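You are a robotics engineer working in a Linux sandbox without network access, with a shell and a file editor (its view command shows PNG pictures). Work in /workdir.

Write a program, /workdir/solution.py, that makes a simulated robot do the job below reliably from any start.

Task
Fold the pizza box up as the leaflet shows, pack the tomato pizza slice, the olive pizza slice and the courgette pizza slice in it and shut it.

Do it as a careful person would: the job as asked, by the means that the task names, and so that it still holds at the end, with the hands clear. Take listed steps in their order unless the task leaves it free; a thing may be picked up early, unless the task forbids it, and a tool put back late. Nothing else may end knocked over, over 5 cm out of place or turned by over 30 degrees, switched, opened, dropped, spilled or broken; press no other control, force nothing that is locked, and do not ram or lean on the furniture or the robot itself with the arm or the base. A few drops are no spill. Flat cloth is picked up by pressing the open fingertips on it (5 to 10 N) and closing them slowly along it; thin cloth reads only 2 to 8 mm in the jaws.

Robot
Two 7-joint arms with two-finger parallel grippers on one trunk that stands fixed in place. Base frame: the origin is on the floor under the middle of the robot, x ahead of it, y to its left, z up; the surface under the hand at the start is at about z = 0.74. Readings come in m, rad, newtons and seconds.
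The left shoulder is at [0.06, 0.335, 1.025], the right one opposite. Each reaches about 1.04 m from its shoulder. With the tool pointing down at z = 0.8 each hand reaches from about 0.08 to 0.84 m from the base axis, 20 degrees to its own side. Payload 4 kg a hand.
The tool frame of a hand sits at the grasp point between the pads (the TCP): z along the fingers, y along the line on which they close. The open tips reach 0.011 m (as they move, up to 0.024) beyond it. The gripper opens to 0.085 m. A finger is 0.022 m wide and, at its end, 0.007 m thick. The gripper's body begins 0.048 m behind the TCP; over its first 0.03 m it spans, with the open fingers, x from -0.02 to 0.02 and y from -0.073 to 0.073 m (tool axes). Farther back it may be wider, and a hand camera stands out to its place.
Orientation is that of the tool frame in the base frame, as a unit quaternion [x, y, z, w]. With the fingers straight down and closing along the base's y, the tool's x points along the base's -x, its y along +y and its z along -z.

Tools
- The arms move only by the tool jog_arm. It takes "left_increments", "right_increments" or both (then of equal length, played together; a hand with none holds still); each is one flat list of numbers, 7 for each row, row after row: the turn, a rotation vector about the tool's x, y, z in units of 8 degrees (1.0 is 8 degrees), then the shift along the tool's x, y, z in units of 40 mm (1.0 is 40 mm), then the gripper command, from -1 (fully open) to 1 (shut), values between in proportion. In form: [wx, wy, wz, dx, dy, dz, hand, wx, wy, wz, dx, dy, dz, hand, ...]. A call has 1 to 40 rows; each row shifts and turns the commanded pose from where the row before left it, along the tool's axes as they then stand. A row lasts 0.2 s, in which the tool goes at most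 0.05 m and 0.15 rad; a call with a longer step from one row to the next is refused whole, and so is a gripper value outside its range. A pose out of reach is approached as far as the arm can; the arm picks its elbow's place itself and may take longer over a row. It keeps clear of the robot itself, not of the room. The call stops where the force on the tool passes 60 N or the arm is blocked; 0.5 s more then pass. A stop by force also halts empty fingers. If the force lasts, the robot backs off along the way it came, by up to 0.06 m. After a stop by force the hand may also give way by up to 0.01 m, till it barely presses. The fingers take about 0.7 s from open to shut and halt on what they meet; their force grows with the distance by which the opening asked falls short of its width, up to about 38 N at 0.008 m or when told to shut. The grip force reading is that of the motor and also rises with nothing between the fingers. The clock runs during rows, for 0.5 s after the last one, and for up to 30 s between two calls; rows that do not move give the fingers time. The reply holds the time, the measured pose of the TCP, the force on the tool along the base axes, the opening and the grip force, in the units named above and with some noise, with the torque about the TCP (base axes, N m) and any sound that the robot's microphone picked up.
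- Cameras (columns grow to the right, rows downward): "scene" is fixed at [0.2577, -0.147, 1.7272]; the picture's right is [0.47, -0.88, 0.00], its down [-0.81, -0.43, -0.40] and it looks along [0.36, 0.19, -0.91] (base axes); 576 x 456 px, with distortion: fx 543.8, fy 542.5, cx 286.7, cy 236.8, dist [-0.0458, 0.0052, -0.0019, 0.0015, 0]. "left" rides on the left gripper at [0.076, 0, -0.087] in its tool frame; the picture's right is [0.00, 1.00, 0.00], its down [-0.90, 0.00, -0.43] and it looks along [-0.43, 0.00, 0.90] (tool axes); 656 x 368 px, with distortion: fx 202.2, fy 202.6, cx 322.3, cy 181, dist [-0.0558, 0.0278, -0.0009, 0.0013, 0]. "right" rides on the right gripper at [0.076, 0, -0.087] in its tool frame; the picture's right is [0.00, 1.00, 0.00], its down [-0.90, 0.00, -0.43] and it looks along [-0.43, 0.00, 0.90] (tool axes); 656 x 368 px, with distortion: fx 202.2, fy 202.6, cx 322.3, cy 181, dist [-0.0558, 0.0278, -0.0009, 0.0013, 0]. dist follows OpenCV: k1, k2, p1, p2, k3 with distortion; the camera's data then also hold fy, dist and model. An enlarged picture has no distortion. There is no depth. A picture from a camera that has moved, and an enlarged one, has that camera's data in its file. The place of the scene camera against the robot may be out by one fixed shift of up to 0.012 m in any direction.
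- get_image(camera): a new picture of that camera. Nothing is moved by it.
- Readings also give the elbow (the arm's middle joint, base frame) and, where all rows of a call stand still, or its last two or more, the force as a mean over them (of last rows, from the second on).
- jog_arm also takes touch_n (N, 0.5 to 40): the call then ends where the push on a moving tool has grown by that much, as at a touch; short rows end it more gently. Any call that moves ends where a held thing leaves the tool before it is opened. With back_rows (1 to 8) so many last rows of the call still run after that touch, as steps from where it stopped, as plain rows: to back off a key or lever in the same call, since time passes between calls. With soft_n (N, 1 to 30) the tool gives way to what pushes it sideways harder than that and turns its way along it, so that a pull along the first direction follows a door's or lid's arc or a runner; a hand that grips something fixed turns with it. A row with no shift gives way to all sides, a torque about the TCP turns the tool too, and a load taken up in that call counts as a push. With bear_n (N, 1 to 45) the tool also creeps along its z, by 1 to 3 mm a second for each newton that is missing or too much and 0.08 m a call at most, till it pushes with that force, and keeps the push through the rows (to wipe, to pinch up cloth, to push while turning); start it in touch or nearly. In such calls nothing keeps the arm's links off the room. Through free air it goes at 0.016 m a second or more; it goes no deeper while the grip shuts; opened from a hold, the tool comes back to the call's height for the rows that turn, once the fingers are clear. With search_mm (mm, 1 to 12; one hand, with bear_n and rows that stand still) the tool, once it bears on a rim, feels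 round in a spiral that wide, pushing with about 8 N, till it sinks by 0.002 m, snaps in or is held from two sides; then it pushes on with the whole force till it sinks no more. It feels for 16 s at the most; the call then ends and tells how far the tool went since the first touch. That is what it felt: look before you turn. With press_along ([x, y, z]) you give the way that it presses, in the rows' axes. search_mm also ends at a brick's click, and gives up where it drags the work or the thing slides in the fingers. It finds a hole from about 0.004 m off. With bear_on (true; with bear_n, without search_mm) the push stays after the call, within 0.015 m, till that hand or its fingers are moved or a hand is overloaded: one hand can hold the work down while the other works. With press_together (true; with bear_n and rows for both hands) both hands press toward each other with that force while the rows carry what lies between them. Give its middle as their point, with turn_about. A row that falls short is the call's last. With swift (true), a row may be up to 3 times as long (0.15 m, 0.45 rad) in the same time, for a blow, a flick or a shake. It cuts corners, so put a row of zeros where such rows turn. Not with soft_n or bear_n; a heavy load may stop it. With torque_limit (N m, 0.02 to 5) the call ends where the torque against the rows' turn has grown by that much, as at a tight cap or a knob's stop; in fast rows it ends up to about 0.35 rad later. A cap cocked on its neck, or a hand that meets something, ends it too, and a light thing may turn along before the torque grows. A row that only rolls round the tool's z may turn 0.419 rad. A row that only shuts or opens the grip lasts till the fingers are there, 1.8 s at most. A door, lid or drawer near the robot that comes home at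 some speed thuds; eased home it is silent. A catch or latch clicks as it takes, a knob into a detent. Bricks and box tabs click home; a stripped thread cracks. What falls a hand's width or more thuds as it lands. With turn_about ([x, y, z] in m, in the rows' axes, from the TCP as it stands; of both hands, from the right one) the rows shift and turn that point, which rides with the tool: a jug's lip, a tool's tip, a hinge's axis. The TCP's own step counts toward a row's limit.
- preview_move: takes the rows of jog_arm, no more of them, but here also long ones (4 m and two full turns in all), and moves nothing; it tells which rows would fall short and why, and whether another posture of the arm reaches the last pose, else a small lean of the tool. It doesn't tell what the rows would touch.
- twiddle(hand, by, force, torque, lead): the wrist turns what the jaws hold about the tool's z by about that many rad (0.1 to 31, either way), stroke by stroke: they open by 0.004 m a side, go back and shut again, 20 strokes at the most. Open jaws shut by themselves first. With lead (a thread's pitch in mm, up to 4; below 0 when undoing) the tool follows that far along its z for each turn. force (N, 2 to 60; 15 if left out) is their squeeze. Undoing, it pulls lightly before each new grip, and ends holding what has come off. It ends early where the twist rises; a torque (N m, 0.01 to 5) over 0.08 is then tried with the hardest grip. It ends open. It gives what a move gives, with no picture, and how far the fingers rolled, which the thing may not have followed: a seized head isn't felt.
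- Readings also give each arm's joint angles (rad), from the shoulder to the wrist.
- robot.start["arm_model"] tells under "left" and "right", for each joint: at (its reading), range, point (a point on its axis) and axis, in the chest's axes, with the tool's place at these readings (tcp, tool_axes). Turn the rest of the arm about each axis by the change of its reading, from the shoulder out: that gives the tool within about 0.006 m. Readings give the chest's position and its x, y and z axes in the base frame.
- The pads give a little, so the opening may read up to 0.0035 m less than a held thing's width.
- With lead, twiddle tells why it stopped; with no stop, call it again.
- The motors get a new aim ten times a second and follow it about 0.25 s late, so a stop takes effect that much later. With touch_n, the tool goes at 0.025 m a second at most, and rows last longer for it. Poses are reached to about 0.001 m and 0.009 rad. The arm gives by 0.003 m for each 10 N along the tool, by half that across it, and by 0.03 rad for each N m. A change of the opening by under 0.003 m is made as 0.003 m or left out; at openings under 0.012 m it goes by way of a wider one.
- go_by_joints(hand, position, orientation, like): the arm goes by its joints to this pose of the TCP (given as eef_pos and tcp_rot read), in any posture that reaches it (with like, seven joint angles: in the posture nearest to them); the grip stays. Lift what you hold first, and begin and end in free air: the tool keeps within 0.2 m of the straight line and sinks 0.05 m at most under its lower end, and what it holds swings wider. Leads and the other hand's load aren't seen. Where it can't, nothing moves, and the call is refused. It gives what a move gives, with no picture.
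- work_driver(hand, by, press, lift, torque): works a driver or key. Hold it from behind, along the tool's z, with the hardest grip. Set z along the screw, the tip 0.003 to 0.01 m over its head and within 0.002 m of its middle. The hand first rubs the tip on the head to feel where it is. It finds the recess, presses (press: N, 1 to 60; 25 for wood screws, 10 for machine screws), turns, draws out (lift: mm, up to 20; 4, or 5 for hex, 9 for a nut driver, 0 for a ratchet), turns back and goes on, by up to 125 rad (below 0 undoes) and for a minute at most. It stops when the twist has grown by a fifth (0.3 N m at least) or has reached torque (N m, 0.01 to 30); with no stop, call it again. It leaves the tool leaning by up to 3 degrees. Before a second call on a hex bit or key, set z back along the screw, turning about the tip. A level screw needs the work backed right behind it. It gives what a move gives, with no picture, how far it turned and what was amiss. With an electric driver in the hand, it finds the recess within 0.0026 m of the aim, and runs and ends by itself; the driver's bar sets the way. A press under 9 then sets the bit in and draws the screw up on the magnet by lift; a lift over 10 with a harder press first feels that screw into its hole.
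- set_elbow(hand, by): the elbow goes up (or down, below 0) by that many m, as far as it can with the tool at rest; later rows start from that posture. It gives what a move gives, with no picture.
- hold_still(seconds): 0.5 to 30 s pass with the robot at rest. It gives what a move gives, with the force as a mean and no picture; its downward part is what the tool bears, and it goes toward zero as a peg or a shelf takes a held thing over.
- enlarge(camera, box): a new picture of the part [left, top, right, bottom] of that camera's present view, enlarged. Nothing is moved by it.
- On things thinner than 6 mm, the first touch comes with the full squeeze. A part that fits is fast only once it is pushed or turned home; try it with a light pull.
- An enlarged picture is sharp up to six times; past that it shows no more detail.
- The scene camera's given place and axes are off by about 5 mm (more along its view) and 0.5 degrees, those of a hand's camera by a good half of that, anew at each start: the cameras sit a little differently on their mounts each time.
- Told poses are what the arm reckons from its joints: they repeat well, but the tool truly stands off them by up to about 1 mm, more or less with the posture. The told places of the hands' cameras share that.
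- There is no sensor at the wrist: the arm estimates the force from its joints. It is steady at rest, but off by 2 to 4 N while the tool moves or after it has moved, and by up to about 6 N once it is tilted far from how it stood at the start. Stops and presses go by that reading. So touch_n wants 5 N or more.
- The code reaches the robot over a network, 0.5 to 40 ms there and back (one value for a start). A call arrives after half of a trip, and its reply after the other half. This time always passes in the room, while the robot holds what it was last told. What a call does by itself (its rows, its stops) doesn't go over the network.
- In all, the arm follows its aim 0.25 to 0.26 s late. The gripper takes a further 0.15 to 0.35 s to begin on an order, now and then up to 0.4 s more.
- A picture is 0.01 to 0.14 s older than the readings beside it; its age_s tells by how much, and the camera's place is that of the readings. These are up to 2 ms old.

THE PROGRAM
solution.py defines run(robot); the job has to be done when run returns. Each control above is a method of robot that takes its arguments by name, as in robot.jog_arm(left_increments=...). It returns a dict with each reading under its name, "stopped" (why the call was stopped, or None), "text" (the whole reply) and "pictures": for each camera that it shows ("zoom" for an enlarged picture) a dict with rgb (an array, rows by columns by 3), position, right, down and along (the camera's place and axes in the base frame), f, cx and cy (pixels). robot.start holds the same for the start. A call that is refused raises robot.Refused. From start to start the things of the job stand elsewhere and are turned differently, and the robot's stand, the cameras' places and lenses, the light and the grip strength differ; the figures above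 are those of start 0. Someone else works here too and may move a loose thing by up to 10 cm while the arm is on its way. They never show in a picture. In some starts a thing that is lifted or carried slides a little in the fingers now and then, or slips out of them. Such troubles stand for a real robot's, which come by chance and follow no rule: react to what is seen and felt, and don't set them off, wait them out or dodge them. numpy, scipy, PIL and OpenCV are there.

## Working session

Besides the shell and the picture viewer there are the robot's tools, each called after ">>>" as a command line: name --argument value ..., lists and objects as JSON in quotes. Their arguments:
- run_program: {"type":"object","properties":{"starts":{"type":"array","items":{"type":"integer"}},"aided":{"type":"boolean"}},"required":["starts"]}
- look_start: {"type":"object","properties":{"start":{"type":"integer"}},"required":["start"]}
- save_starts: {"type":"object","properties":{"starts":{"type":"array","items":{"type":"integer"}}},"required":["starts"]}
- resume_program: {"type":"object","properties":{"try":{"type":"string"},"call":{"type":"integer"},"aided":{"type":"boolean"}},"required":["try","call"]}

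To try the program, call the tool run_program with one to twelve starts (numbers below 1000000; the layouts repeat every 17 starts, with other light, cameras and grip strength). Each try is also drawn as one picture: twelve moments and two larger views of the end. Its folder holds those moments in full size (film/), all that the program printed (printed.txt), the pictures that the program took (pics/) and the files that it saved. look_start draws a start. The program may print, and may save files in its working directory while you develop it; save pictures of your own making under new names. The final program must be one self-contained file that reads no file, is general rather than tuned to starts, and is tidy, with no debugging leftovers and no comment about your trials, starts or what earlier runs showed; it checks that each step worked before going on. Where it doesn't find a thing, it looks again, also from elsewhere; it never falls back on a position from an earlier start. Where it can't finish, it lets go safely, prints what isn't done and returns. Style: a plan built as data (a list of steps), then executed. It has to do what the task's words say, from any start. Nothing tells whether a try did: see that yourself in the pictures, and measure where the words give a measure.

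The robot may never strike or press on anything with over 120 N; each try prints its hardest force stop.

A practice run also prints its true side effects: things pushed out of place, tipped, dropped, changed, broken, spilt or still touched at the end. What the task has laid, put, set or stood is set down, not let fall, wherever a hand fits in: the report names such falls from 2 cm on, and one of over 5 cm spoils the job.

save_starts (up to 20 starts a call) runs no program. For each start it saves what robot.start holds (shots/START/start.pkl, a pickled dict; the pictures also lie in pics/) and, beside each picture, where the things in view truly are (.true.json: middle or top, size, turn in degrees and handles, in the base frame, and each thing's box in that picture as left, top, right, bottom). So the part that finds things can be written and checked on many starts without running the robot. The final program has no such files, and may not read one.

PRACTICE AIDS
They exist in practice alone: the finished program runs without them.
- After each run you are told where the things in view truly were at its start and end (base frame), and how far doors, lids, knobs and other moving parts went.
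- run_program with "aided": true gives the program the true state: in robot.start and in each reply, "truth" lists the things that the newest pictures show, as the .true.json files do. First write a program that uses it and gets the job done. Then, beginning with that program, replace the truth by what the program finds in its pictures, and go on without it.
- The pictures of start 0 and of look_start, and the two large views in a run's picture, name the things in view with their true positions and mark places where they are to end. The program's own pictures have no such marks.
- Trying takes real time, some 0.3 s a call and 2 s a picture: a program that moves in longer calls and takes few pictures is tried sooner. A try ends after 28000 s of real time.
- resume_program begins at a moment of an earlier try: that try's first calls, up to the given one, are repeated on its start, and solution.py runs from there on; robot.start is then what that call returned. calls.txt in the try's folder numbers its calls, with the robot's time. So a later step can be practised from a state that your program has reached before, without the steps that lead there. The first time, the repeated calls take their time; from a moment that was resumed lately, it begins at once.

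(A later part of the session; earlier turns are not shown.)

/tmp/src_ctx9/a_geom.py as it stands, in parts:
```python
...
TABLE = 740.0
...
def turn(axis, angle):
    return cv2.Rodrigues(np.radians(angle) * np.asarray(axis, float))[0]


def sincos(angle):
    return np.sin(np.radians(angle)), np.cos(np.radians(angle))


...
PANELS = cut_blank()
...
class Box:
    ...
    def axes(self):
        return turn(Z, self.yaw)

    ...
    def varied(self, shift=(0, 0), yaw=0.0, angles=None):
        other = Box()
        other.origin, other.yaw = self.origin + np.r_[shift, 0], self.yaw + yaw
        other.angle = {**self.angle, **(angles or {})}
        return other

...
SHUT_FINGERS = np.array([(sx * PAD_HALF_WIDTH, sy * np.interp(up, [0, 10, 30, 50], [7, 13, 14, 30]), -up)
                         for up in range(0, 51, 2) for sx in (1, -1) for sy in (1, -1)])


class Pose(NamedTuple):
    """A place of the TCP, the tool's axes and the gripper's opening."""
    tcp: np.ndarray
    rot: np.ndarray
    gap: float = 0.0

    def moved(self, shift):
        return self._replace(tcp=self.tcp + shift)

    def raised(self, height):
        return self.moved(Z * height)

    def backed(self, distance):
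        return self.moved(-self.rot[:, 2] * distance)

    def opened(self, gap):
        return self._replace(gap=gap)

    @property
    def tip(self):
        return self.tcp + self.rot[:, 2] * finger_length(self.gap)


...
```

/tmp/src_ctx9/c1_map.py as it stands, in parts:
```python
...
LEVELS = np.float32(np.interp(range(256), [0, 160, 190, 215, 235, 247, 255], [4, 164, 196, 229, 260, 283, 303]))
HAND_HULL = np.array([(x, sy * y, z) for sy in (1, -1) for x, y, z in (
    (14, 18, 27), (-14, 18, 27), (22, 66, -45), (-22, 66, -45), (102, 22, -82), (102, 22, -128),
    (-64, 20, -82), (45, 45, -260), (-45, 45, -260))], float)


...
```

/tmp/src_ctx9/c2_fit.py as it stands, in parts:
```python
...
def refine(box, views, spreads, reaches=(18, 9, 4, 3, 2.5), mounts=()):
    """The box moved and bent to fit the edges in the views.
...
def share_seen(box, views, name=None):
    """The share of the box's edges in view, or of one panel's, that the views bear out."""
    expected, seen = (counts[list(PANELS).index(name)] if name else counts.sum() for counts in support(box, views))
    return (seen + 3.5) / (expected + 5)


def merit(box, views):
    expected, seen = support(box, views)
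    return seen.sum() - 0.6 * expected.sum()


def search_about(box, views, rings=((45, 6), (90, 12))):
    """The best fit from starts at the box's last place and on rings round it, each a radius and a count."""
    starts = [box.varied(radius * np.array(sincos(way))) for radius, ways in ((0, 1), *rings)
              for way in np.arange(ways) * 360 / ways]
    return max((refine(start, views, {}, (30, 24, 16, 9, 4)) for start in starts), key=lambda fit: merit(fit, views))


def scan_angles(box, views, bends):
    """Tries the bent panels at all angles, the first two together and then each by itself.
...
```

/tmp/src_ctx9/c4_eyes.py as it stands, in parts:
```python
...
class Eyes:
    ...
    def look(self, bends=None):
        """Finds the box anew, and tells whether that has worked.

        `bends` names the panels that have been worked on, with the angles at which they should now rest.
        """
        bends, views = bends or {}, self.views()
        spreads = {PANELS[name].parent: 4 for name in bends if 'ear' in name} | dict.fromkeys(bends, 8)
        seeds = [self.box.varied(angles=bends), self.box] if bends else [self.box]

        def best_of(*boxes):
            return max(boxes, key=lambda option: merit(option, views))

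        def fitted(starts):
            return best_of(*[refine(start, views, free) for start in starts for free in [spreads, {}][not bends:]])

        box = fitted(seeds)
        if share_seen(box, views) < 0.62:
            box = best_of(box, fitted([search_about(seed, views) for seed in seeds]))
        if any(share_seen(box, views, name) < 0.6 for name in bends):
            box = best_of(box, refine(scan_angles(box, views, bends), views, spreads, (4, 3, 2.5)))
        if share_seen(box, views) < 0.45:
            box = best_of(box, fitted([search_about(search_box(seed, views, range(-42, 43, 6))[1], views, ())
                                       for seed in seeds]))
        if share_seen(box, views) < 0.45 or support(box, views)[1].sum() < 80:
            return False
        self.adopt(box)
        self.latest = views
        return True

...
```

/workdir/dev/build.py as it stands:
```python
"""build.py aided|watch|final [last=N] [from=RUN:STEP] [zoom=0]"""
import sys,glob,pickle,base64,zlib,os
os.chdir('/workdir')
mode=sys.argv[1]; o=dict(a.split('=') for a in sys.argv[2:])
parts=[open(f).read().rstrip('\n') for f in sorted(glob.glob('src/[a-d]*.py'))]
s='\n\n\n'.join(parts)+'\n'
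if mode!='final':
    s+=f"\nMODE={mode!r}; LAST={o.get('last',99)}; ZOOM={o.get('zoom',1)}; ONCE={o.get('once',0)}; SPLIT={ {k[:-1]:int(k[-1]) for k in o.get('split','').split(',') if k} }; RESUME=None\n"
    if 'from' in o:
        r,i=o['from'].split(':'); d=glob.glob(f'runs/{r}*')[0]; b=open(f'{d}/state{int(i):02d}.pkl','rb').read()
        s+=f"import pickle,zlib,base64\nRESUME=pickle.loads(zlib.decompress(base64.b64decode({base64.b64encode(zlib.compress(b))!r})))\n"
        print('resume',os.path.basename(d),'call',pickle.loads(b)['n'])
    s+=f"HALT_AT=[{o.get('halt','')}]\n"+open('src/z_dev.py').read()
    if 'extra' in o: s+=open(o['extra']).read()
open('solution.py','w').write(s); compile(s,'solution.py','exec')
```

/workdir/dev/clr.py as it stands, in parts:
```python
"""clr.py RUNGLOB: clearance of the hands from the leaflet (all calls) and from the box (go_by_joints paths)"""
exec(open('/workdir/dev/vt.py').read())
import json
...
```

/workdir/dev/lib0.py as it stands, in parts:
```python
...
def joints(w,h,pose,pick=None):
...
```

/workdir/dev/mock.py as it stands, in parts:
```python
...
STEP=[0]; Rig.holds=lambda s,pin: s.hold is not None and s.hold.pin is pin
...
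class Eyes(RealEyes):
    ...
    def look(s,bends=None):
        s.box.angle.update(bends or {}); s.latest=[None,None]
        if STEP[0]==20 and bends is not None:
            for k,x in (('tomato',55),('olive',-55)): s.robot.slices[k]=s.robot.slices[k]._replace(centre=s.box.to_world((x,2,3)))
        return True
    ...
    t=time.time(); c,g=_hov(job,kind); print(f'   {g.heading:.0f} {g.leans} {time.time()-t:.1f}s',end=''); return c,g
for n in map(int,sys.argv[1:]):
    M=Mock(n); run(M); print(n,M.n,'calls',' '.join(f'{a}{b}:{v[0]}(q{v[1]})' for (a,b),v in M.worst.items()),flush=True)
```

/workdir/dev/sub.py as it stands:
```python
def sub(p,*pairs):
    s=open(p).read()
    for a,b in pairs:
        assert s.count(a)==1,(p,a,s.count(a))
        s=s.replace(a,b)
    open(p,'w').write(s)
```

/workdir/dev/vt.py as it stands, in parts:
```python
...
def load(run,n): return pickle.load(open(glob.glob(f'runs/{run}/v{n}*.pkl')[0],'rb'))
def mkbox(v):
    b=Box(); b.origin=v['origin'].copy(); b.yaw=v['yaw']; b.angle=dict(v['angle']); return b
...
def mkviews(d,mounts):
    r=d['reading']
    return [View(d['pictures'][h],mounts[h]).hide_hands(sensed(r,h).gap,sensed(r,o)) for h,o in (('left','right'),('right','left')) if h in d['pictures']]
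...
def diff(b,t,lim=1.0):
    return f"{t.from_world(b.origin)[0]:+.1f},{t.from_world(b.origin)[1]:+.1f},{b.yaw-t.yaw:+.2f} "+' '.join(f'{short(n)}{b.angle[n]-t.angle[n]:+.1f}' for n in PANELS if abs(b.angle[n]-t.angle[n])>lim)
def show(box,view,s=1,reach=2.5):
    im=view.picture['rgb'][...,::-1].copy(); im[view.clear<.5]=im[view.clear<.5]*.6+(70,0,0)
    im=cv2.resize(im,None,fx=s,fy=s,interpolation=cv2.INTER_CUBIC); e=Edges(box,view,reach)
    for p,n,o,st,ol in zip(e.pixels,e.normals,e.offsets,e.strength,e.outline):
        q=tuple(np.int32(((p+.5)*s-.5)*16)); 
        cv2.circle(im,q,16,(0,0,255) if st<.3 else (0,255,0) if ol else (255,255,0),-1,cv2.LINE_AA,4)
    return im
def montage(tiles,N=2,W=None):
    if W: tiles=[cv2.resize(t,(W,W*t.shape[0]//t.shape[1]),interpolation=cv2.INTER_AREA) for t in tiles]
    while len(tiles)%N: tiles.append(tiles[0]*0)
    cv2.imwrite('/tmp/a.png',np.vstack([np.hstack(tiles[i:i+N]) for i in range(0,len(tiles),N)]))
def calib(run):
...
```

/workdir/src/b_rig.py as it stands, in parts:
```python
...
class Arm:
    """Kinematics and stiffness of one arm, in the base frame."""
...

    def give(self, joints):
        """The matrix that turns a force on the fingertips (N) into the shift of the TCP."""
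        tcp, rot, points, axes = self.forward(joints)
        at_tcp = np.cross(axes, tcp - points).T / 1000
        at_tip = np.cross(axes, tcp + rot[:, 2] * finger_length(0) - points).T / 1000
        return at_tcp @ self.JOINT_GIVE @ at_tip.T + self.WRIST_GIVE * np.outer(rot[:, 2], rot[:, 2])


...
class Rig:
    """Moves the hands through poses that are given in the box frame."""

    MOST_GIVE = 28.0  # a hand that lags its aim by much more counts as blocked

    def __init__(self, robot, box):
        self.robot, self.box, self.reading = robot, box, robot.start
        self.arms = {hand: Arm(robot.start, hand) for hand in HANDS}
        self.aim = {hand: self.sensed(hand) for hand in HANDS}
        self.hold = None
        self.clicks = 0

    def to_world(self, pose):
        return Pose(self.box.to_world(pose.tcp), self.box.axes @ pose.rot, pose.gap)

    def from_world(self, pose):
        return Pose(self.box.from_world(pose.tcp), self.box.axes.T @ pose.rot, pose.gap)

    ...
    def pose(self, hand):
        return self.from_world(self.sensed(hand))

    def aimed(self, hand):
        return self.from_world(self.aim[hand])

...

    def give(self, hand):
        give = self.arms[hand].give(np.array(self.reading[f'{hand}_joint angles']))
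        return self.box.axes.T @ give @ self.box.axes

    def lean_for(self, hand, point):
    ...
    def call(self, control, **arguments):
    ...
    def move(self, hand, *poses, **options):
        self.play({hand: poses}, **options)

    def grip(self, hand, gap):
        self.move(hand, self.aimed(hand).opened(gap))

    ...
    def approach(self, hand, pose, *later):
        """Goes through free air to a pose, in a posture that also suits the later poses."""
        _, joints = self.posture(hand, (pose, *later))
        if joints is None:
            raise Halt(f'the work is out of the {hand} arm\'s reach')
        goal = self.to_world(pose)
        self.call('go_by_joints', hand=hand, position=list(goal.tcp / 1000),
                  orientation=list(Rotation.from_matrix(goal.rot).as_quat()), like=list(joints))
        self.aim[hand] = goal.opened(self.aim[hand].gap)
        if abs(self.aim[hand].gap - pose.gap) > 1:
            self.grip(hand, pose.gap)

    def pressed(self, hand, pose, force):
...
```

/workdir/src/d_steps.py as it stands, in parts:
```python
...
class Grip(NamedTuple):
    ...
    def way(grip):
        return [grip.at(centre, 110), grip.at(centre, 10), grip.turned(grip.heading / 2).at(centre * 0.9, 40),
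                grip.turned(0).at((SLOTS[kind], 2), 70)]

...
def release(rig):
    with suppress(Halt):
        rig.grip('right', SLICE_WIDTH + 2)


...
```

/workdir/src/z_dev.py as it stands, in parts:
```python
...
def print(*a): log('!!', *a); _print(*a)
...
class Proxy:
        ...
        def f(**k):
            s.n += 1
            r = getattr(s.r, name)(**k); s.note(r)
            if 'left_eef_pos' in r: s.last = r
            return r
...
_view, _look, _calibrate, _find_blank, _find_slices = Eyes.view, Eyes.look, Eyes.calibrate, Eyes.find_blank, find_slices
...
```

```bash
cd /workdir; python3 - <<'E'
import pickle,glob,numpy as np
for d in sorted(glob.glob('runs/0[67][0368]_start*')):
    try: f=open(d+'/data.pkl','rb')
    except: continue
    rows=[]
    while True:
        try: n,w,r,aim,now=pickle.load(f)
        except EOFError: break
        rows.append((n,w[0].split(':')[0] if w else '',r['right_opening']*1000,r['right_finger_force'],aim['right'][2]))
    o=[];i=0
    while i<len(rows):
        if rows[i][1]=='feels_sli' and rows[i-1][1]=='squeeze_g':
            F=np.mean([x[3] for x in rows[i:i+4]]); c=[]
            for x in rows[i+4:]:
                if x[1]!='carry': break
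                c.append(x[3])
            o.append(f'{rows[i][4]:.1f}>{rows[i][2]:.1f} {F:.1f}/{np.mean(c) if c else -1:.1f}({len(c)})'); i+=4
        i+=1
    if o: print(d[5:],' | '.join(o))
E
```

```text
063_start21 38.5>39.1 1.5/1.5(6) | 38.5>39.1 1.3/1.3(6) | 38.5>39.7 1.3/1.1(6)
063_start24 38.5>38.9 1.1/1.2(6) | 38.5>37.2 2.5/2.2(6) | 38.5>38.9 1.4/1.2(6)
063_start25 38.5>39.2 1.0/1.0(7) | 38.5>38.8 1.1/1.1(6) | 38.5>39.2 1.0/1.1(6)
063_start27 38.5>38.1 1.7/1.7(6) | 38.5>39.7 1.4/1.0(6) | 38.5>38.9 1.0/1.0(6)
063_start45 38.5>39.2 1.1/1.3(6) | 38.5>39.2 1.4/1.2(6) | 38.5>39.2 0.9/1.1(7)
066_start1001 38.5>39.3 1.8/1.2(6) | 38.5>37.6 2.8/2.8(6) | 38.5>37.6 2.7/2.6(6)
066_start1002 38.5>38.7 1.8/1.5(6) | 38.5>38.1 2.2/2.1(6) | 38.5>38.4 2.2/1.8(6)
066_start1007 38.5>38.0 2.4/2.0(6) | 38.5>38.4 0.9/0.8(6) | 38.5>38.0 2.1/2.4(6)
066_start1017 38.5>39.2 1.6/1.4(6) | 38.5>38.4 0.8/0.8(6) | 38.5>38.8 2.2/1.7(6)
066_start1021 38.5>38.0 1.5/1.3(6) | 38.5>38.4 1.9/1.4(6) | 38.5>38.4 1.5/1.4(6)
066_start1023 38.5>38.7 1.5/1.0(6) | 38.5>39.3 0.9/0.9(7) | 38.5>38.7 1.2/1.1(6)
066_start1025 38.5>39.1 1.1/1.0(6) | 38.5>38.9 1.7/1.2(6) | 38.5>39.1 0.8/0.9(6)
066_start1029 38.5>39.1 1.2/1.0(6) | 38.5>38.9 1.4/1.0(6) | 38.5>38.9 1.0/0.9(6)
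066_start1033 38.5>39.2 1.3/1.2(7) | 38.5>38.9 1.9/1.5(6) | 38.5>37.6 2.5/2.3(6)
068_start2006 38.5>38.0 1.9/1.8(6) | 38.5>38.4 1.5/1.3(6) | 38.5>38.7 1.2/0.9(6)
068_start2007 38.5>39.1 1.1/0.9(6) | 38.5>38.0 1.1/1.1(6) | 38.5>37.6 1.6/1.7(7)
068_start2008 38.5>39.1 1.7/1.6(6) | 38.5>38.9 1.6/1.6(6) | 38.5>38.9 1.5/1.7(6)
068_start2009 38.5>37.9 2.0/2.3(6) | 38.5>38.4 2.1/2.2(6) | 38.5>38.9 0.9/0.8(6)
068_start2010 38.5>38.1 1.6/1.6(7) | 38.5>39.2 1.1/1.0(7) | 38.5>38.9 1.5/1.1(7)
068_start2011 38.5>39.9 0.0/-1.0(0) | 38.0>38.5 0.8/0.9(6) | 38.5>38.8 1.5/1.4(6) | 38.5>38.8 1.5/1.4(6)
068_start2012 38.5>38.7 1.8/1.5(6) | 38.5>39.2 1.4/1.3(7) | 38.5>38.1 2.3/2.1(6)
068_start2013 38.5>38.9 1.3/1.3(6) | 38.5>39.3 1.0/1.0(6) | 38.5>38.9 1.8/1.3(6)
068_start2014 38.5>39.1 1.5/1.4(7) | 38.5>39.7 1.4/1.2(6) | 38.5>39.1 1.2/1.3(7)
068_start2015 38.5>39.2 1.3/1.1(6) | 38.5>38.4 1.7/1.6(6) | 38.5>38.1 2.0/2.0(6)
068_start2016 38.5>38.9 1.7/1.3(6) | 38.5>39.3 1.5/1.0(7) | 38.5>38.3 1.8/1.9(6)
068_start2017 38.5>37.6 2.1/1.7(6) | 38.5>38.7 1.4/1.0(6) | 38.5>37.2 2.3/2.3(7)
070_start2018 38.5>38.4 1.8/1.6(6) | 38.5>39.0 1.6/1.3(6) | 38.5>39.0 1.7/1.4(6)
070_start2019 38.5>37.2 2.6/2.6(6) | 38.5>38.8 1.7/1.7(6) | 38.5>39.2 1.4/1.5(6)
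070_start2020 38.5>38.4 1.9/2.1(6) | 38.5>39.2 1.8/1.4(6) | 38.5>38.8 2.0/1.9(6)
070_start2021 38.5>38.7 1.5/1.1(6) | 38.5>38.7 1.3/1.1(7) | 38.5>38.7 1.3/1.4(6)
070_start2022 38.5>38.0 1.7/1.6(6) | 38.5>38.0 2.0/1.6(6) | 38.5>38.0 1.8/1.8(6)
070_start2023 38.5>38.5 1.9/1.5(6) | 38.5>38.8 1.6/1.3(6) | 38.5>38.1 2.0/1.7(6)
070_start2024 38.5>38.8 1.2/1.1(6) | 38.5>39.1 1.1/0.1(1) | 38.5>38.8 1.6/1.2(6) | 38.5>38.8 1.0/1.1(6)
070_start2025 38.5>37.7 2.6/2.6(6) | 38.5>38.9 1.7/1.6(6) | 38.5>37.7 2.7/2.6(6)
070_start2026 38.5>38.0 2.0/1.8(7) | 38.5>38.0 1.9/1.9(6) | 38.5>38.0 2.0/2.1(7)
070_start2027 38.5>38.8 1.7/1.3(6) | 38.5>38.8 1.7/1.5(6) | 38.5>38.8 1.6/1.3(6)
070_start2028 38.5>38.8 0.8/1.0(7) | 38.5>39.2 1.2/1.0(6) | 38.5>39.2 1.1/1.3(6)
070_start2029 38.5>38.4 2.0/2.1(6) | 38.5>38.4 2.1/1.8(6) | 38.5>38.7 1.4/1.4(6)
```

```bash
cd /workdir; cat > /tmp/p3.py <<'E'
exec(open('dev/sub.py').read())
hull='''HAND_HULL = np.array([(x, sy * y, z) for sy in (1, -1) for x, y, z in (
    (14, 18, 27), (-14, 18, 27), (22, 66, -45), (-22, 66, -45), (102, 22, -82), (102, 22, -128),
    (-64, 20, -82), (45, 45, -260), (-45, 45, -260))], float)
'''
sub('src/c1_map.py',(hull,''))
sub('src/a_geom.py',("for sy in (1, -1)])\n\n\nclass Pose","for sy in (1, -1)])\n"+hull+"\n\nclass Pose"))
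sub('src/b_rig.py',
('''    def give(self, joints):
''','''    def lowest(self, first, last):
        """How low over the table the hand comes on the straight way between two sets of joint angles."""
        places = map(self.forward, np.linspace(first, last, 15))
        return min((HAND_HULL @ rot[2]).min() + tcp[2] for tcp, rot, _, _ in places) - TABLE

    def give(self, joints):
'''),
('''    MOST_GIVE = 28.0  # a hand that lags its aim by much more counts as blocked
''','''    MOST_GIVE = 28.0  # a hand that lags its aim by much more counts as blocked
    FREE_AIR = 80.0  # the height from which a hand is well clear of the box's walls
'''),
('''    def give(self, hand):
        give = self.arms[hand].give(np.array(self.reading[f'{hand}_joint angles']))
        return self.box.axes.T @ give @ self.box.axes
''','''    def joints(self, hand):
        return np.array(self.reading[f'{hand}_joint angles'])

    def give(self, hand):
        return self.box.axes.T @ self.arms[hand].give(self.joints(hand)) @ self.box.axes
'''),
('''        """Goes through free air to a pose, in a posture that also suits the later poses."""
''','''        """Goes through free air to a pose, in a posture that also suits the later poses.

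        A move by the joints can sag on its way. Such a one begins and ends that much higher.
        """
'''),
('''        goal = self.to_world(pose)
        self.call('go_by_joints',''','''        lift = max(self.FREE_AIR - self.arms[hand].lowest(self.joints(hand), joints), 0)
        if lift:
            self.move(hand, self.aimed(hand).raised(lift))
        goal = self.to_world(pose.raised(lift))
        self.call('go_by_joints','''),
('''        if abs(self.aim[hand].gap - pose.gap) > 1:
            self.grip(hand, pose.gap)
''','''        if lift or abs(self.aim[hand].gap - pose.gap) > 1:
            self.move(hand, pose)
'''))
E
python3 /tmp/p3.py; cat > /tmp/m.py <<'E'
import re
s=open('/workdir/dev/mock.py').read()
s=s.replace("for n in map(int,sys.argv[1:]):","""_low=Arm.lowest
def low(s,a,b):
    v=_low(s,a,b)
    if v<80: print(f' [{STEP[0]}:{v:.0f}]',end='')
    return v
Arm.lowest=low
for n in map(int,sys.argv[1:]):""")
open('/workdir/dev/mock.py','w').write(s)
E
python3 /tmp/m.py; python3 dev/mock.py 0 1 2 3 4 5 6 7 8 9 10 11 12 13 14 15 16 | sed 's/   -\?[0-9]* ([-0-9, ]*) [0-9.]*s/ /g'
```

```text
 [14:56] [15:72] [17:22]   0 256 calls 
 [14:58] [15:72] [17:23]   1 256 calls 
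 [12:78] [15:72] [17:22]   2 250 calls 
 [15:72] [17:25]   3 248 calls 
 [14:58] [15:72] [17:23]   4 256 calls 
 [14:58] [15:72] [17:23]   5 256 calls 
 [12:80] [14:58] [15:72] [17:23]   6 258 calls 
 [15:72] [17:25]   7 248 calls 
 [12:80] [14:58] [15:72] [17:23]   8 258 calls 
 [14:58] [15:72] [17:23]   9 256 calls 
 [12:78] [15:72] [17:22]   10 250 calls 
 [12:80] [14:58] [15:72] [17:23]   11 258 calls 
 [12:80] [14:58] [15:72] [17:23]   12 258 calls 
 [15:72] [17:25]   13 248 calls 
 [14:58] [15:72] [17:23]   14 256 calls 
 [14:58] [15:72] [17:23]   15 256 calls 
 [12:80] [14:58] [15:72] [17:23]   16 258 calls 
```

```bash
cd /workdir; awk '/^== 23/{p=1} p' runs/070_start2018/log.txt | cut -c1-120; grep "^==" runs/070_start2018/log.txt | tail -7
```

```text
== 23 shut the lid (call 357)
358 695s shut_lid:1672 go_b R | 
359 696s shut_lid:1672 R | 
360 700s shut_lid:1673 go_b L | 
362 LOOK  0.2s 678:0.72 moved -1.3,-1.1,-0.4 
363 703s shut_lid:1675 L R | 
364 708s shut_lid:1676 L e-0,-1,1 F-0,4,2 | 
365 711s shut_lid:1679 L | 
366 716s shut_lid:1680 L | 
367 717s shut_lid:1681 L | 
368 721s shut_lid:1683 R | 
369 724s shut_lid:1684 R | 
370 726s shut_lid:1687 L e-0,-0,0 F-3,4,-0 R | 
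371 727s shut_lid:1688 L e-0,-1,2 F-4,4,3 | 
372 729s shut_lid:1689 R | 
373 731s shut_lid:1690 L | 
374 739s shut_lid:1691 hold | 
375 741s shut_lid:1692 L | 
376 742s shut_lid:1693 L R | 
378 LOOK  0.5s 694:0.83 moved 0.7,0.4,0.1 bw=87.4(83:0.67) l=93.4(114:0.91) flp=86.4(33:0.90) 
cpu 28
== 17 lift the lid off the table (call 234)
== 18 fold the back wall up (call 251)
== 19 pack the tomato slice (call 266)
== 20 pack the olive slice (call 293)
== 21 make room for the third slice (call 320)
== 22 pack the courgette slice (call 330)
== 23 shut the lid (call 357)
```

```bash
cd /workdir; python3 dev/build.py watch from=070_start2018:23 halt=369,392
```

```text
resume 070_start2018 call 357
```

>>> resume_program --try "070_start2018" --call 357 --aided true

```text
start 2018: the program ran to its end; ended at 859 s after 63 calls; force stops 0; side effects: none; picture: runs/071_start2018/film.png
truly, at the start (base frame, m): pizza box middle [0.636, 0.193, 0.741], turned 19.0 degrees; tomato pizza slice middle [0.658, -0.135, 0.762], turned -179.0 degrees; pizza box inside top [0.635, 0.195, 0.743], turned 19.0 degrees; olive pizza slice middle [0.656, -0.213, 0.762], turned 175.0 degrees; courgette pizza slice middle [0.653, -0.291, 0.762], turned 175.0 degrees; pizza box left side middle [0.525, 0.155, 0.741], turned to 0.0 degrees (shut 90.0, open 0.0); pizza box left back ear middle [0.49, 0.256, 0.741], turned to 0.0 degrees (shut 90.0, open 0.0); pizza box back wall middle [0.601, 0.295, 0.741], turned to -0.0 degrees (shut 90.0, open 0.0); pizza box left front ear middle [0.56, 0.053, 0.741], turned to -0.0 degrees (shut 90.0, open 0.0); pizza box left lid wing middle [0.465, 0.359, 0.741], turned to 0.0 degrees (shut 90.0, open 0.0); pizza box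 front wall middle [0.671, 0.092, 0.741], turned to -0.0 degrees (shut 90.0, open 0.0); pizza box lid middle [0.567, 0.391, 0.741], turned to 0.0 degrees (shut 90.0, open 0.0); pizza box wall top middle [0.68, 0.065, 0.741], turned to -0.0 degrees (shut 90.0, open 0.0); pizza board middle [0.656, -0.213, 0.746], turned 178.0 degrees; pizza box right side middle [0.746, 0.232, 0.741], turned to 0.0 degrees (shut 90.0, open 0.0); pizza box inner wall middle [0.69, 0.038, 0.741], turned to -0.0 degrees (shut 90.0, open 0.0)
truly, at the end (base frame, m): pizza box wall top middle [0.564, 0.072, 0.792], turned to 92.2 degrees (shut 90.0, open 0.0); pizza box back wall middle [0.56, 0.233, 0.767], turned to 87.6 degrees (shut 90.0, open 0.0); pizza box lid middle [0.562, 0.158, 0.792], turned to 93.0 degrees (shut 90.0, open 0.0); pizza box front wall middle [0.564, 0.069, 0.767], turned to 89.5 degrees (shut 90.0, open 0.0); pizza box inner wall middle [0.564, 0.076, 0.767], turned to 87.0 degrees (shut 90.0, open 0.0); pizza box lid flap middle [0.564, 0.08, 0.77], turned to 86.7 degrees (shut 90.0, open 0.0); pizza box left lid wing middle [0.477, 0.152, 0.772], turned to 93.7 degrees (shut 90.0, open 0.0); pizza box right lid wing middle [0.648, 0.157, 0.772], turned to 93.6 degrees (shut 90.0, open 0.0); pizza box left side middle [0.471, 0.148, 0.767], turned to 89.9 degrees (shut 90.0, open 0.0); pizza box right side middle [0.653, 0.153, 0.767], turned to 91.2 degrees (shut 90.0, open 0.0); pizza board middle [0.656, -0.213, 0.746], turned 178.0 degrees; box leaflet middle [0.927, 0.072, 0.873], turned -82.0 degrees
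truly, parts that move: pizza box left side turns from 90 (shut) to 0 (open) degrees: 0 at the start, 0 to 159 on the way, 89.9 at the end; pizza box left back ear turns from 90 (shut) to 0 (open) degrees: 0 at the start, -72.3 to 171.5 on the way, 89.5 at the end; pizza box back wall turns from 90 (shut) to 0 (open) degrees: -0 at the start, -0.1 to 90.5 on the way, 87.6 at the end; pizza box left front ear turns from 90 (shut) to 0 (open) degrees: -0 at the start, -72.3 to 168 on the way, 89.6 at the end; pizza box left lid wing turns from 90 (shut) to 0 (open) degrees: 0 at the start, 0 to 159 on the way, 93.7 at the end; pizza box front wall turns from 90 (shut) to 0 (open) degrees: -0 at the start, -0 to 90.7 on the way, 89.5 at the end; pizza box lid turns from 90 (shut) to 0 (open) degrees: 0 at the start, 0 to 93 on the way, 93 at the end; pizza box wall top turns from 90 (shut) to 0 (open) degrees: -0 at the start, -0 to 94.1 on the way, 92.2 at the end
shut the lid: INJECTED
shut the lid: INJECTED
```

```bash
cd /workdir; cut -c1-200 runs/071_start2018/log.txt | sed -n '10,$p'
```

```text
368 716s shut_lid:1694 L | l=62 flp=54 oli=507,160,753,88,0
369 717s shut_lid:1695 L e0,-1,1 F-2,4,1 | l=64
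!! shut the lid: INJECTED
370 718s run:1832 L | bw=78 l=48 nbe=89 fbe=89
371 720s run:1832 R | 
372 722s run:1832 go_b L | l=34
373 725s run:1832 L | 
374 732s run:1832 go_b R | 
375 734s run:1832 R | 
377 LOOK LOST 9.1s 15:0.00 moved 0.0,0.0,0.0 bw=39.8(1:0.00) l=20.2(1:0.00) flp=54.0(1:0.00) ERR +0.0,+0.1,-0.3 bw-38 l-14 nfe-4 ffe-2
378 744s run:1832 go_b L | 
379 746s run:1832 go_b R | 
381 LOOK  9.0s 896:0.76 moved 0.4,0.9,0.3 bw=46.8(72:0.76) l=35.4(128:0.79) flp=60.3(48:0.85) ERR +0.5,+0.9,-0.0 bw-31 flp+6 nfe-4 ffe-2
382 763s shut_lid:1686 go_b R | 
383 764s shut_lid:1686 R | 
384 768s shut_lid:1687 go_b L | 
386 LOOK  0.2s 630:0.76 moved -1.1,0.0,-0.1 ERR -0.6,+0.9,-0.1 bw-31 flp+6 nfe-4 ffe-2
387 772s shut_lid:1689 L R | bw=48 nbe=88 @=563,152,2 tom=622,151,753,-87,0 oli=507,161,753,87,0 cou=565,162,753,92,0
388 776s shut_lid:1690 L e-0,-0,1 F-2,2,3 | bw=90 l=66 nbe=90 fbe=90
389 779s shut_lid:1693 L | l=62
390 784s shut_lid:1694 L o85.1/0.6 | 
391 785s shut_lid:1695 L | l=63 @=563,151,2
392 789s shut_lid:1697 R | 
!! shut the lid: INJECTED
393 790s run:1832 L | bw=77 l=48 nbe=89 fbe=89
394 792s run:1832 go_b L | l=35 nbe=88
395 794s run:1832 L | 
396 802s run:1832 go_b R | 
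397 804s run:1832 R | 
399 LOOK  0.5s 572:0.76 moved 1.0,0.3,-0.1 bw=47.6(59:0.82) l=35.8(111:0.75) flp=59.0(62:0.86) ERR +0.1,+0.7,+0.0 bw-29 flp+5 nfe-4 ffe-2
400 812s shut_lid:1686 go_b R | 
401 814s shut_lid:1686 R | 
402 818s shut_lid:1687 go_b L | 
404 LOOK  0.2s 630:0.74 moved -0.7,-0.2,-0.0 ERR -0.6,+0.6,+0.0 bw-29 flp+5 nfe-4 ffe-2
405 820s shut_lid:1689 L R | bw=48 @=563,152,2
406 824s shut_lid:1690 L | bw=90 l=67 nbe=90 fbe=90
407 828s shut_lid:1693 L | l=63
408 833s shut_lid:1694 L | 
409 834s shut_lid:1695 L | l=64
410 838s shut_lid:1697 R | 
411 840s shut_lid:1698 R | bw=86 l=70 flp=94 nbe=89 oli=507,161,753,88,0
412 842s shut_lid:1701 L e0,0,-0 F-4,4,0 R | bw=88 l=78 flp=98 nbe=90 @=562,152,2 oli=506,162,753,87,0
413 844s shut_lid:1702 L e1,-0,2 F-3,5,2 | l=80 flp=97 oli=507,162,753,87,0
414 846s shut_lid:1703 R | fw=89 l=81 flp=94 @=563,152,2 oli=507,161,753,87,0
415 848s shut_lid:1704 L | fw=90 l=93 flp=87 @=562,150,1 tom=622,150,753,-87,0 oli=506,160,753,87,0 cou=565,161,753,92,0
416 856s shut_lid:1705 hold | 
417 857s shut_lid:1706 L | 
418 859s shut_lid:1707 L R | 
420 LOOK  0.4s 658:0.84 moved 0.5,-0.6,0.1 bw=88.0(84:0.79) l=93.0(96:0.92) flp=87.0(33:0.91) ERR +0.6,+1.4,+0.6 nfe-4 ffe-2
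cpu 22
```

```bash
cd /workdir; cat > /tmp/t.py <<'E'
exec(open('/workdir/dev/vt.py').read())
d=load('071_start2018',377); views=mkviews(d,d['mounts']); b=mkbox(d['belief']); bends=d['bends']
t=mkbox(load('071_start2018',381)['after'])
def rep(tag,x): print(tag,round(share_seen(x,views),2),round(merit(x,views)),diff(x,t))
rep('true',t); rep('belief',b)
spreads=dict.fromkeys(bends,8)
for s in (b.varied(angles=bends),b):
    for fr in (spreads,{}): rep('ref',refine(s,views,fr))
t0=time.time(); x=scan_angles(b,views,bends); rep('scan belief',x); rep('ref',refine(x,views,spreads,(4,3,2.5))); print(time.time()-t0)
cv2.imwrite('/tmp/a.png',np.hstack([show(t,v) for v in views]))
E
OMP_NUM_THREADS=1 python3 /tmp/t.py
```

```text
true 0.76 94 +0.0,+0.0,+0.00 
belief 0.33 -186 -0.4,-0.9,-0.27 bw-7.0 l-15.2 flp-6.3
ref 0.32 -199 -0.5,-0.5,+0.05 bw+48.9 l+58.3 flp+26.8
ref 0.22 -239 -0.3,-7.3,-0.05 bw+41.2 l+57.6 flp+26.7
ref 0.34 -178 -0.5,-0.5,-0.14 bw-6.0 l-15.3 flp-6.0
ref 0.33 -183 -0.5,-0.4,-0.13 bw-7.0 l-15.2 flp-6.3
scan belief 0.69 49 -0.4,-0.9,-0.27 bw+1.2 l-3.4 flp-6.3
ref 0.77 97 -0.3,-0.5,-0.20 flp-2.8
5.644840955734253
```

```bash
cd /workdir; cat > /tmp/p4.py <<'E'
exec(open('dev/sub.py').read())
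sub('src/c4_eyes.py',
('''        box = fitted(seeds)
        if share_seen(box, views) < 0.62:
            box = best_of(box, fitted([search_about(seed, views) for seed in seeds]))
        if any(share_seen(box, views, name) < 0.6 for name in bends):
            box = best_of(box, refine(scan_angles(box, views, bends), views, spreads, (4, 3, 2.5)))
        if share_seen''','''        box = fitted(seeds)
        if share_seen(box, views) < 0.62:
            box = best_of(box, fitted([search_about(seed, views) for seed in seeds]))
        if share_seen'''),
('''            return best_of(*[refine(start, views, free) for start in starts for free in [spreads, {}][not bends:]])
''','''            fit = best_of(*[refine(start, views, free) for start in starts for free in [spreads, {}][not bends:]])
            if all(share_seen(fit, views, name) >= 0.6 for name in bends):
                return fit
            return best_of(fit, refine(scan_angles(fit, views, bends), views, spreads, (4, 3, 2.5)))
'''))
E
python3 /tmp/p4.py; sed -n 1,60p dev/ev.py | cut -c1-220; nproc
```

```text
"""vision regression: start shots + saved looks"""
exec(open('/workdir/dev/col.py').read())
from multiprocessing import Pool
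def one_shot(n):
    st,T,b,V=shot(n); out=[]
    for h in ('left','right'):
        if support(b,[V[h]])[0].sum()<80: continue
        m=V[h].mount; f=refine(b,[V[h]],{},(9,4,3,2.5),[m]); out.append((round(float(share_seen(f,[V[h]])),2),n,h[0]))
        m[:]=0
    s,f=search_box(Box(),list(V.values()),range(-60,61,3))
    return out,(round(s,2),n,round(float(np.linalg.norm(f.origin-b.origin))),round(f.yaw-b.yaw))
def one_look(f):
    d=pickle.load(open(f,'rb')); t=mkbox(d['truth']); views=mkviews(d,d['mounts']); e=Eyes(None,None,mkbox(d['belief'])); e.views=lambda:views
    ok=e.look(d['bends']); o=t.from_world(e.box.origin)
    ang=[(abs(e.box.angle[k]-t.angle[k]),short(k)) for k in (d['bends'] or {}) if k not in LOCKED or not t.locked and t.angle[k]>0]
    ang=[a for a in ang if not(a[1].endswith('e') and len(d['bends'])>1)]
    return f[5:-9],ok,float(share_seen(e.box,views)),np.hypot(*o[:2]),abs(e.box.yaw-t.yaw),max(ang,default=(0,''))
if __name__=='__main__':
    cv2.setNumThreads(1)
    with Pool(os.cpu_count()) as p:
        if 's' in sys.argv[1]:
            R=p.map(one_shot,SHOTS); S=sorted(x for r in R for x in r[0]); print('share',np.percentile([s[0] for s in S],[0,10,50,90]).round(2).tolist(),S[:8])
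            B=sorted(r[1] for r in R); print('search',B[:4],'worst',sorted(B,key=lambda x:-x[2])[:3])
        if 'l' in sys.argv[1]:
            F=[f for g in sys.argv[2:] or ['059*','063_start2[1457]','063_start45'] for f in sorted(glob.glob(f'runs/{g}/v*_look.pkl'))]
            R=p.map(one_look,F); P=lambda v:np.percentile(v,[50,90,99,100]).round(2).tolist()
            print(len(R),'lost',[r[0] for r in R if not r[1]],'\nshare',np.percentile([r[2] for r in R],[0,5,50]).round(2).tolist(),'pos',P([r[3] for r in R]),'yaw',P([r[4] for r in R]),'ang',P([r[5][0] for r in R if r[5
            print([(r[0],round(r[5][0],1),r[5][1]) for r in sorted(R,key=lambda r:-r[5][0])[:5]],[(r[0],round(r[3],1)) for r in sorted(R,key=lambda r:-r[3])[:4]])
2
```

```bash
cd /workdir; cat > dev/pert.py <<'E'
"""pert.py SHIFT GLOB..: re-run saved looks with the belief displaced; compare with what the run found"""
exec(open('/workdir/dev/vt.py').read())
from multiprocessing import Pool
def one(f):
    d=pickle.load(open(f,'rb')); rng=np.random.default_rng(d['n']); t=mkbox(d['after']); views=mkviews(d,d['mounts']); s=float(sys.argv[1])
    e=Eyes(None,None,mkbox(d['belief']).varied(s*np.array(sincos(rng.uniform(0,360))),rng.uniform(-.15,.15)*s)); e.views=lambda:views
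    t0=time.process_time(); ok=e.look(d['bends']); dt=time.process_time()-t0; o=t.from_world(e.box.origin)
    bad=np.hypot(*o[:2])>5 or max(abs(e.box.angle[k]-t.angle[k]) for k in PANELS)>5
    return f"{f[5:-9]} {'ok' if ok else 'LOST'} {dt:.0f}s {share_seen(e.box,views):.2f} {diff(e.box,t,3)}" if bad or not ok else '',dt
if __name__=='__main__':
    cv2.setNumThreads(1); F=[f for g in sys.argv[2:] for f in sorted(glob.glob(f'runs/{g}_look.pkl'))]
    with Pool(2) as p: R=p.map(one,F,1)
    print(len(R),'max cpu',round(max(r[1] for r in R)),*[r[0] for r in R if r[0]],sep='\n')
E
export OMP_NUM_THREADS=1; python3 dev/pert.py 0 '071*/v*' '068_start2010/v2[4-9]*' '068_start2010/v31*'; timeout 500 python3 dev/pert.py 100 '070_start2018/v*'
```

```text
19
max cpu
19
071_start2018/v377 ok 6s 0.77 +0.1,+0.4,+0.06 bw+7.3 l+14.6 flp+3.6
068_start2010/v268 ok 19s 0.72 -0.9,+0.2,+0.16 bw-9.9 l+25.3
38
max cpu
14
```

```bash
cd /workdir; cat > dev/x1.py <<'E'

_sd, _cnt = set_down, []
def set_down(job, pose):
    _cnt.append(1)
    if len(_cnt) == 2:
        pose = Pose(pose.tcp, turn(Z, 25) @ pose.rot, pose.gap)
    _sd(job, pose)
_carry, _c2 = carry, []
def carry(job, *poses, **o):
    _carry(job, *poses, **o)
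    if o.get('step') == 20 and not _c2:
        _c2.append(1); release(job.rig)
E
python3 dev/build.py watch from=070_start2018:19 last=22 extra=dev/x1.py
```

```text
resume 070_start2018 call 266
```

>>> resume_program --try "070_start2018" --call 266 --aided true

```text
start 2018: the program ran to its end; ended at 757 s after 157 calls; force stops 0; side effects: none; picture: runs/072_start2018/film.png
truly, at the start (base frame, m): pizza box middle [0.636, 0.193, 0.741], turned 19.0 degrees; tomato pizza slice middle [0.658, -0.135, 0.762], turned -179.0 degrees; pizza box inside top [0.635, 0.195, 0.743], turned 19.0 degrees; olive pizza slice middle [0.656, -0.213, 0.762], turned 175.0 degrees; courgette pizza slice middle [0.653, -0.291, 0.762], turned 175.0 degrees; pizza box left side middle [0.525, 0.155, 0.741], turned to 0.0 degrees (shut 90.0, open 0.0); pizza box left back ear middle [0.49, 0.256, 0.741], turned to 0.0 degrees (shut 90.0, open 0.0); pizza box back wall middle [0.601, 0.295, 0.741], turned to -0.0 degrees (shut 90.0, open 0.0); pizza box left front ear middle [0.56, 0.053, 0.741], turned to -0.0 degrees (shut 90.0, open 0.0); pizza box left lid wing middle [0.465, 0.359, 0.741], turned to 0.0 degrees (shut 90.0, open 0.0); pizza box front wall middle [0.671, 0.092, 0.741], turned to -0.0 degrees (shut 90.0, open 0.0); pizza box lid middle [0.567, 0.391, 0.741], turned to 0.0 degrees (shut 90.0, open 0.0); pizza box wall top middle [0.68, 0.065, 0.741], turned to -0.0 degrees (shut 90.0, open 0.0); pizza board middle [0.656, -0.213, 0.746], turned 178.0 degrees; pizza box right side middle [0.746, 0.232, 0.741], turned to 0.0 degrees (shut 90.0, open 0.0); pizza box inner wall middle [0.69, 0.038, 0.741], turned to -0.0 degrees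 (shut 90.0, open 0.0)
truly, at the end (base frame, m): pizza box middle [0.562, 0.15, 0.741], turned 2.0 degrees; tomato pizza slice middle [0.621, 0.15, 0.753], turned -87.0 degrees; pizza box inside top [0.562, 0.152, 0.743], turned 2.0 degrees; olive pizza slice middle [0.507, 0.158, 0.753], turned 89.0 degrees; courgette pizza slice middle [0.564, 0.162, 0.753], turned 92.0 degrees; pizza box wall top middle [0.565, 0.071, 0.792], turned to 92.5 degrees (shut 90.0, open 0.0); pizza box lid flap middle [0.557, 0.341, 0.926], turned to 55.0 degrees (shut 90.0, open 0.0); pizza box inner wall middle [0.564, 0.075, 0.767], turned to 86.7 degrees (shut 90.0, open 0.0); pizza box front wall middle [0.565, 0.068, 0.767], turned to 89.5 degrees (shut 90.0, open 0.0); pizza box right front ear middle [0.626, 0.073, 0.766], turned to 89.6 degrees (shut 90.0, open 0.0); pizza box right side middle [0.653, 0.153, 0.767], turned to 91.2 degrees (shut 90.0, open 0.0); pizza box left side middle [0.471, 0.147, 0.767], turned to 89.9 degrees (shut 90.0, open 0.0); pizza box right back ear middle [0.622, 0.231, 0.766], turned to 88.7 degrees (shut 90.0, open 0.0); pizza box left back ear middle [0.497, 0.227, 0.767], turned to 88.5 degrees (shut 90.0, open 0.0); pizza box lid middle [0.558, 0.309, 0.842], turned to 15.0 degrees (shut 90.0, open 0.0); pizza box left lid wing middle [0.472, 0.292, 0.855], turned to 94.1 degrees (shut 90.0, open 0.0)
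truly, parts that move: pizza box left side turns from 90 (shut) to 0 (open) degrees: 0 at the start, 0 to 159 on the way, 89.9 at the end; pizza box left back ear turns from 90 (shut) to 0 (open) degrees: 0 at the start, -72.3 to 171.5 on the way, 88.5 at the end; pizza box back wall turns from 90 (shut) to 0 (open) degrees: -0 at the start, -0.1 to 90.2 on the way, 43.2 at the end; pizza box left front ear turns from 90 (shut) to 0 (open) degrees: -0 at the start, -72.3 to 168 on the way, 89.6 at the end; pizza box left lid wing turns from 90 (shut) to 0 (open) degrees: 0 at the start, 0 to 159 on the way, 94.1 at the end; pizza box front wall turns from 90 (shut) to 0 (open) degrees: -0 at the start, -0 to 90.7 on the way, 89.5 at the end; pizza box lid turns from 90 (shut) to 0 (open) degrees: 0 at the start, 0 to 38.7 on the way, 15 at the end; pizza box wall top turns from 90 (shut) to 0 (open) degrees: -0 at the start, -0 to 94.1 on the way, 92.5 at the end
pack the tomato slice: the slice has slipped in the fingers or out of them
Not done: shut the lid
```

```bash
cd /workdir; grep -v "feels_sli" runs/072_start2018/log.txt | cut -c1-150 | sed -n '12,140p' | grep -E "==|!!|SLICES|HELD|LOW|LOOK|tom=|oli=|cou=|HEARD"
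```

```text
282 586s carry:1581 R o38.4/2.2 | tom=658,-135,789,-179,0
  HELD 0.97 0.86 0.51 0.43 0.38 0.38 0 0
284 590s carry:1581 R o38.4/1.6 | tom=604,-19,789,-89,0
285 591s release:1573 R | tom=607,-19,750,-88,0
  HELD 0.44 0.44 0.55 0.62 0.85 0.55 21 -4
!! pack the tomato slice: the slice has slipped in the fingers or out of them
297 LOOK  0.2s 674:0.75 moved 0.1,0.1,0.0 ERR +0.4,+0.9,-0.1 bw+40 l+5 nfe-4 ffe-2
SLICES tom@44,-168,0,0[tom -3,1,0,-0]
SLICES oli@94,-367,12,84[oli -7,1,0,0]
SLICES tom@44,-161,0,0[tom -10,1,0,-0] oli@95,-365,12,84[oli -7,-1,0,0] cou@90,-446,12,83[cou -7,1,0,-1]
SLICES tom@43,-166,0,2[tom -4,0,0,1]
  LOW 0.83 best 0.83 at 0,0,0
308 624s squeeze_g:1563 R o39.0/1.4 | tom=608,-19,750,-88,0
315 631s carry:1581 R o39.0/1.2 | tom=608,-19,789,-87,0
  HELD 0.95 0.85 0.49 0.43 0.43 0.50 0 0
317 632s carry:1581 R o39.0/1.0 | tom=604,-17,790,-89,0
  HELD 0.94 0.84 0.47 0.44 0.45 0.51 0 0
319 633s carry:1581 R o39.0/1.2 | tom=604,-3,816,-89,0
320 635s carry:1581 R o39.0/1.0 | tom=600,149,815,-89,0
321 636s carry:1581 R o39.0/1.3 | tom=600,149,777,-89,0
  HELD 0.90 0.81 0.46 0.42 0.40 0.50 0 0
323 638s carry:1581 R e1,0,-0 F-3,-1,3 o39.0/0.8 | @=561,150,1 tom=600,150,753,-89,0
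324 640s release:1573 R | bw=43 @=562,150,2 tom=601,149,753,-89,0
328 LOOK  0.2s 679:0.75 moved 2.4,0.4,0.6 ERR +0.3,+1.5,-0.1 bw-4 l+5 nfe-4 ffe-2
SLICES tom@39,3,3,-0[tom -7,1,0,0]
== 20 pack the olive slice (call 328)
SLICES oli@88,-368,12,84[oli -7,-0,0,0]
SLICES oli@89,-367,12,84[oli -7,-1,0,0] cou@83,-446,12,82[cou -7,1,0,-1]
  LOW 0.81 best 0.81 at 0,0,0
337 658s squeeze_g:1563 R | oli=656,-212,762,175,0
344 665s carry:1581 R o39.7/0.6 | oli=655,-213,791,175,0
  HELD 0.97 0.87 0.59 0.47 0.29 0.18 0 0
346 668s carry:1581 R o39.7/0.8 | oli=529,-6,791,92,0
  HELD 0.87 0.81 0.57 0.49 0.39 0.19 1 0
348 670s carry:1581 R o39.0/0.7 | oli=528,7,816,92,0
349 672s carry:1581 R o39.0/1.0 | oli=523,159,816,92,0
350 673s carry:1581 R | oli=523,159,778,92,0
  HELD 0.86 0.79 0.59 0.52 0.40 0.22 1 0
352 675s carry:1581 R o39.7/0.8 | oli=518,158,754,117,0
353 676s release:1573 R | oli=518,157,753,117,0
357 LOOK  0.2s 678:0.75 moved 0.4,0.1,0.1 ERR +0.7,+1.6,+0.0 bw-4 l+5 nfe-4 ffe-2
SLICES oli@-44,3,3,25[oli -4,1,0,0] tom@39,3,3,-0[tom -6,1,0,0]
SLICES oli@-41,2,3,25[oli -7,-1,0,0]
  LOW 0.81 best 0.81 at 0,0,0
364 687s squeeze_g:1563 R o38.7/1.0 | oli=520,158,753,117,0
371 694s carry:1581 R o38.7/0.8 | oli=519,158,777,117,0
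  HELD 0.96 0.90 0.67 0.56 0.39 0.29 0 0
373 696s carry:1581 R o38.7/1.0 | oli=524,159,778,92,0
  HELD 0.85 0.79 0.58 0.52 0.40 0.28 0 0
375 698s carry:1581 R | oli=525,159,753,92,0
376 699s release:1573 R | oli=525,158,753,92,0
380 LOOK  0.2s 678:0.75 moved 0.1,0.0,0.1 ERR +0.8,+1.6,+0.1 bw-4 l+5 nfe-4 ffe-2
SLICES oli@-40,4,3,-0[oli -4,2,0,-0] tom@39,3,3,-0[tom -6,1,0,0]
== 21 make room for the third slice (call 380)
385 712s make_room:1655 R | tom=621,150,753,-87,0 oli=507,158,753,89,0
390 LOOK  0.2s 678:0.72 moved 0.2,0.2,0.1 ERR +1.0,+1.8,+0.2 bw-3 l+5 nfe-4 ffe-2
SLICES oli@-58,4,3,-2[oli -4,1,0,1] tom@60,3,3,2[tom -7,2,0,2]
== 22 pack the courgette slice (call 390)
SLICES 
SLICES cou@80,-448,12,82[cou -7,1,0,-1]
SLICES cou@81,-446,12,83[cou -8,-1,0,0]
  LOW 0.65 best 0.65 at 0,0,0
401 735s squeeze_g:1563 R e1,1,1 F-2,-0,3 o34.9/14.4 | cou=653,-290,762,176,0
402 736s squeeze_g:1564 hold R o39.0/0.7 | cou=652,-290,762,176,0
408 741s carry:1581 R e1,0,-20 F-3,-0,-2 o39.0/0.7 | cou=652,-290,770,176,0
  HELD 0.94 0.85 0.49 0.36 0.36 0.38 0 0
410 742s carry:1581 R e-0,1,-0 F-4,0,-1 o39.0/0.9 | cou=651,-290,790,176,0
  HELD 0.96 0.86 0.51 0.36 0.36 0.37 0 0
412 746s carry:1581 R o39.0/1.1 | cou=570,-5,791,92,0
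  HELD 0.86 0.79 0.52 0.39 0.32 0.41 0 0
414 747s carry:1581 R | cou=570,11,817,92,0
415 749s carry:1581 R | cou=564,162,816,92,0
416 751s carry:1581 R o39.0/0.6 | cou=565,162,777,92,0
  HELD 0.84 0.80 0.55 0.39 0.36 0.39 1 0
418 752s carry:1581 R | cou=564,162,753,92,0
423 LOOK  0.2s 670:0.74 moved -0.6,-0.2,-0.2 ERR +0.4,+1.6,-0.1 bw-3 l+5 nfe-4 ffe-2
SLICES oli@-57,4,3,-2[oli -5,2,0,1] cou@2,6,3,-0[cou -4,0,0,-0] tom@60,4,3,1[tom -7,2,0,0]
!! Not done: shut the lid
```

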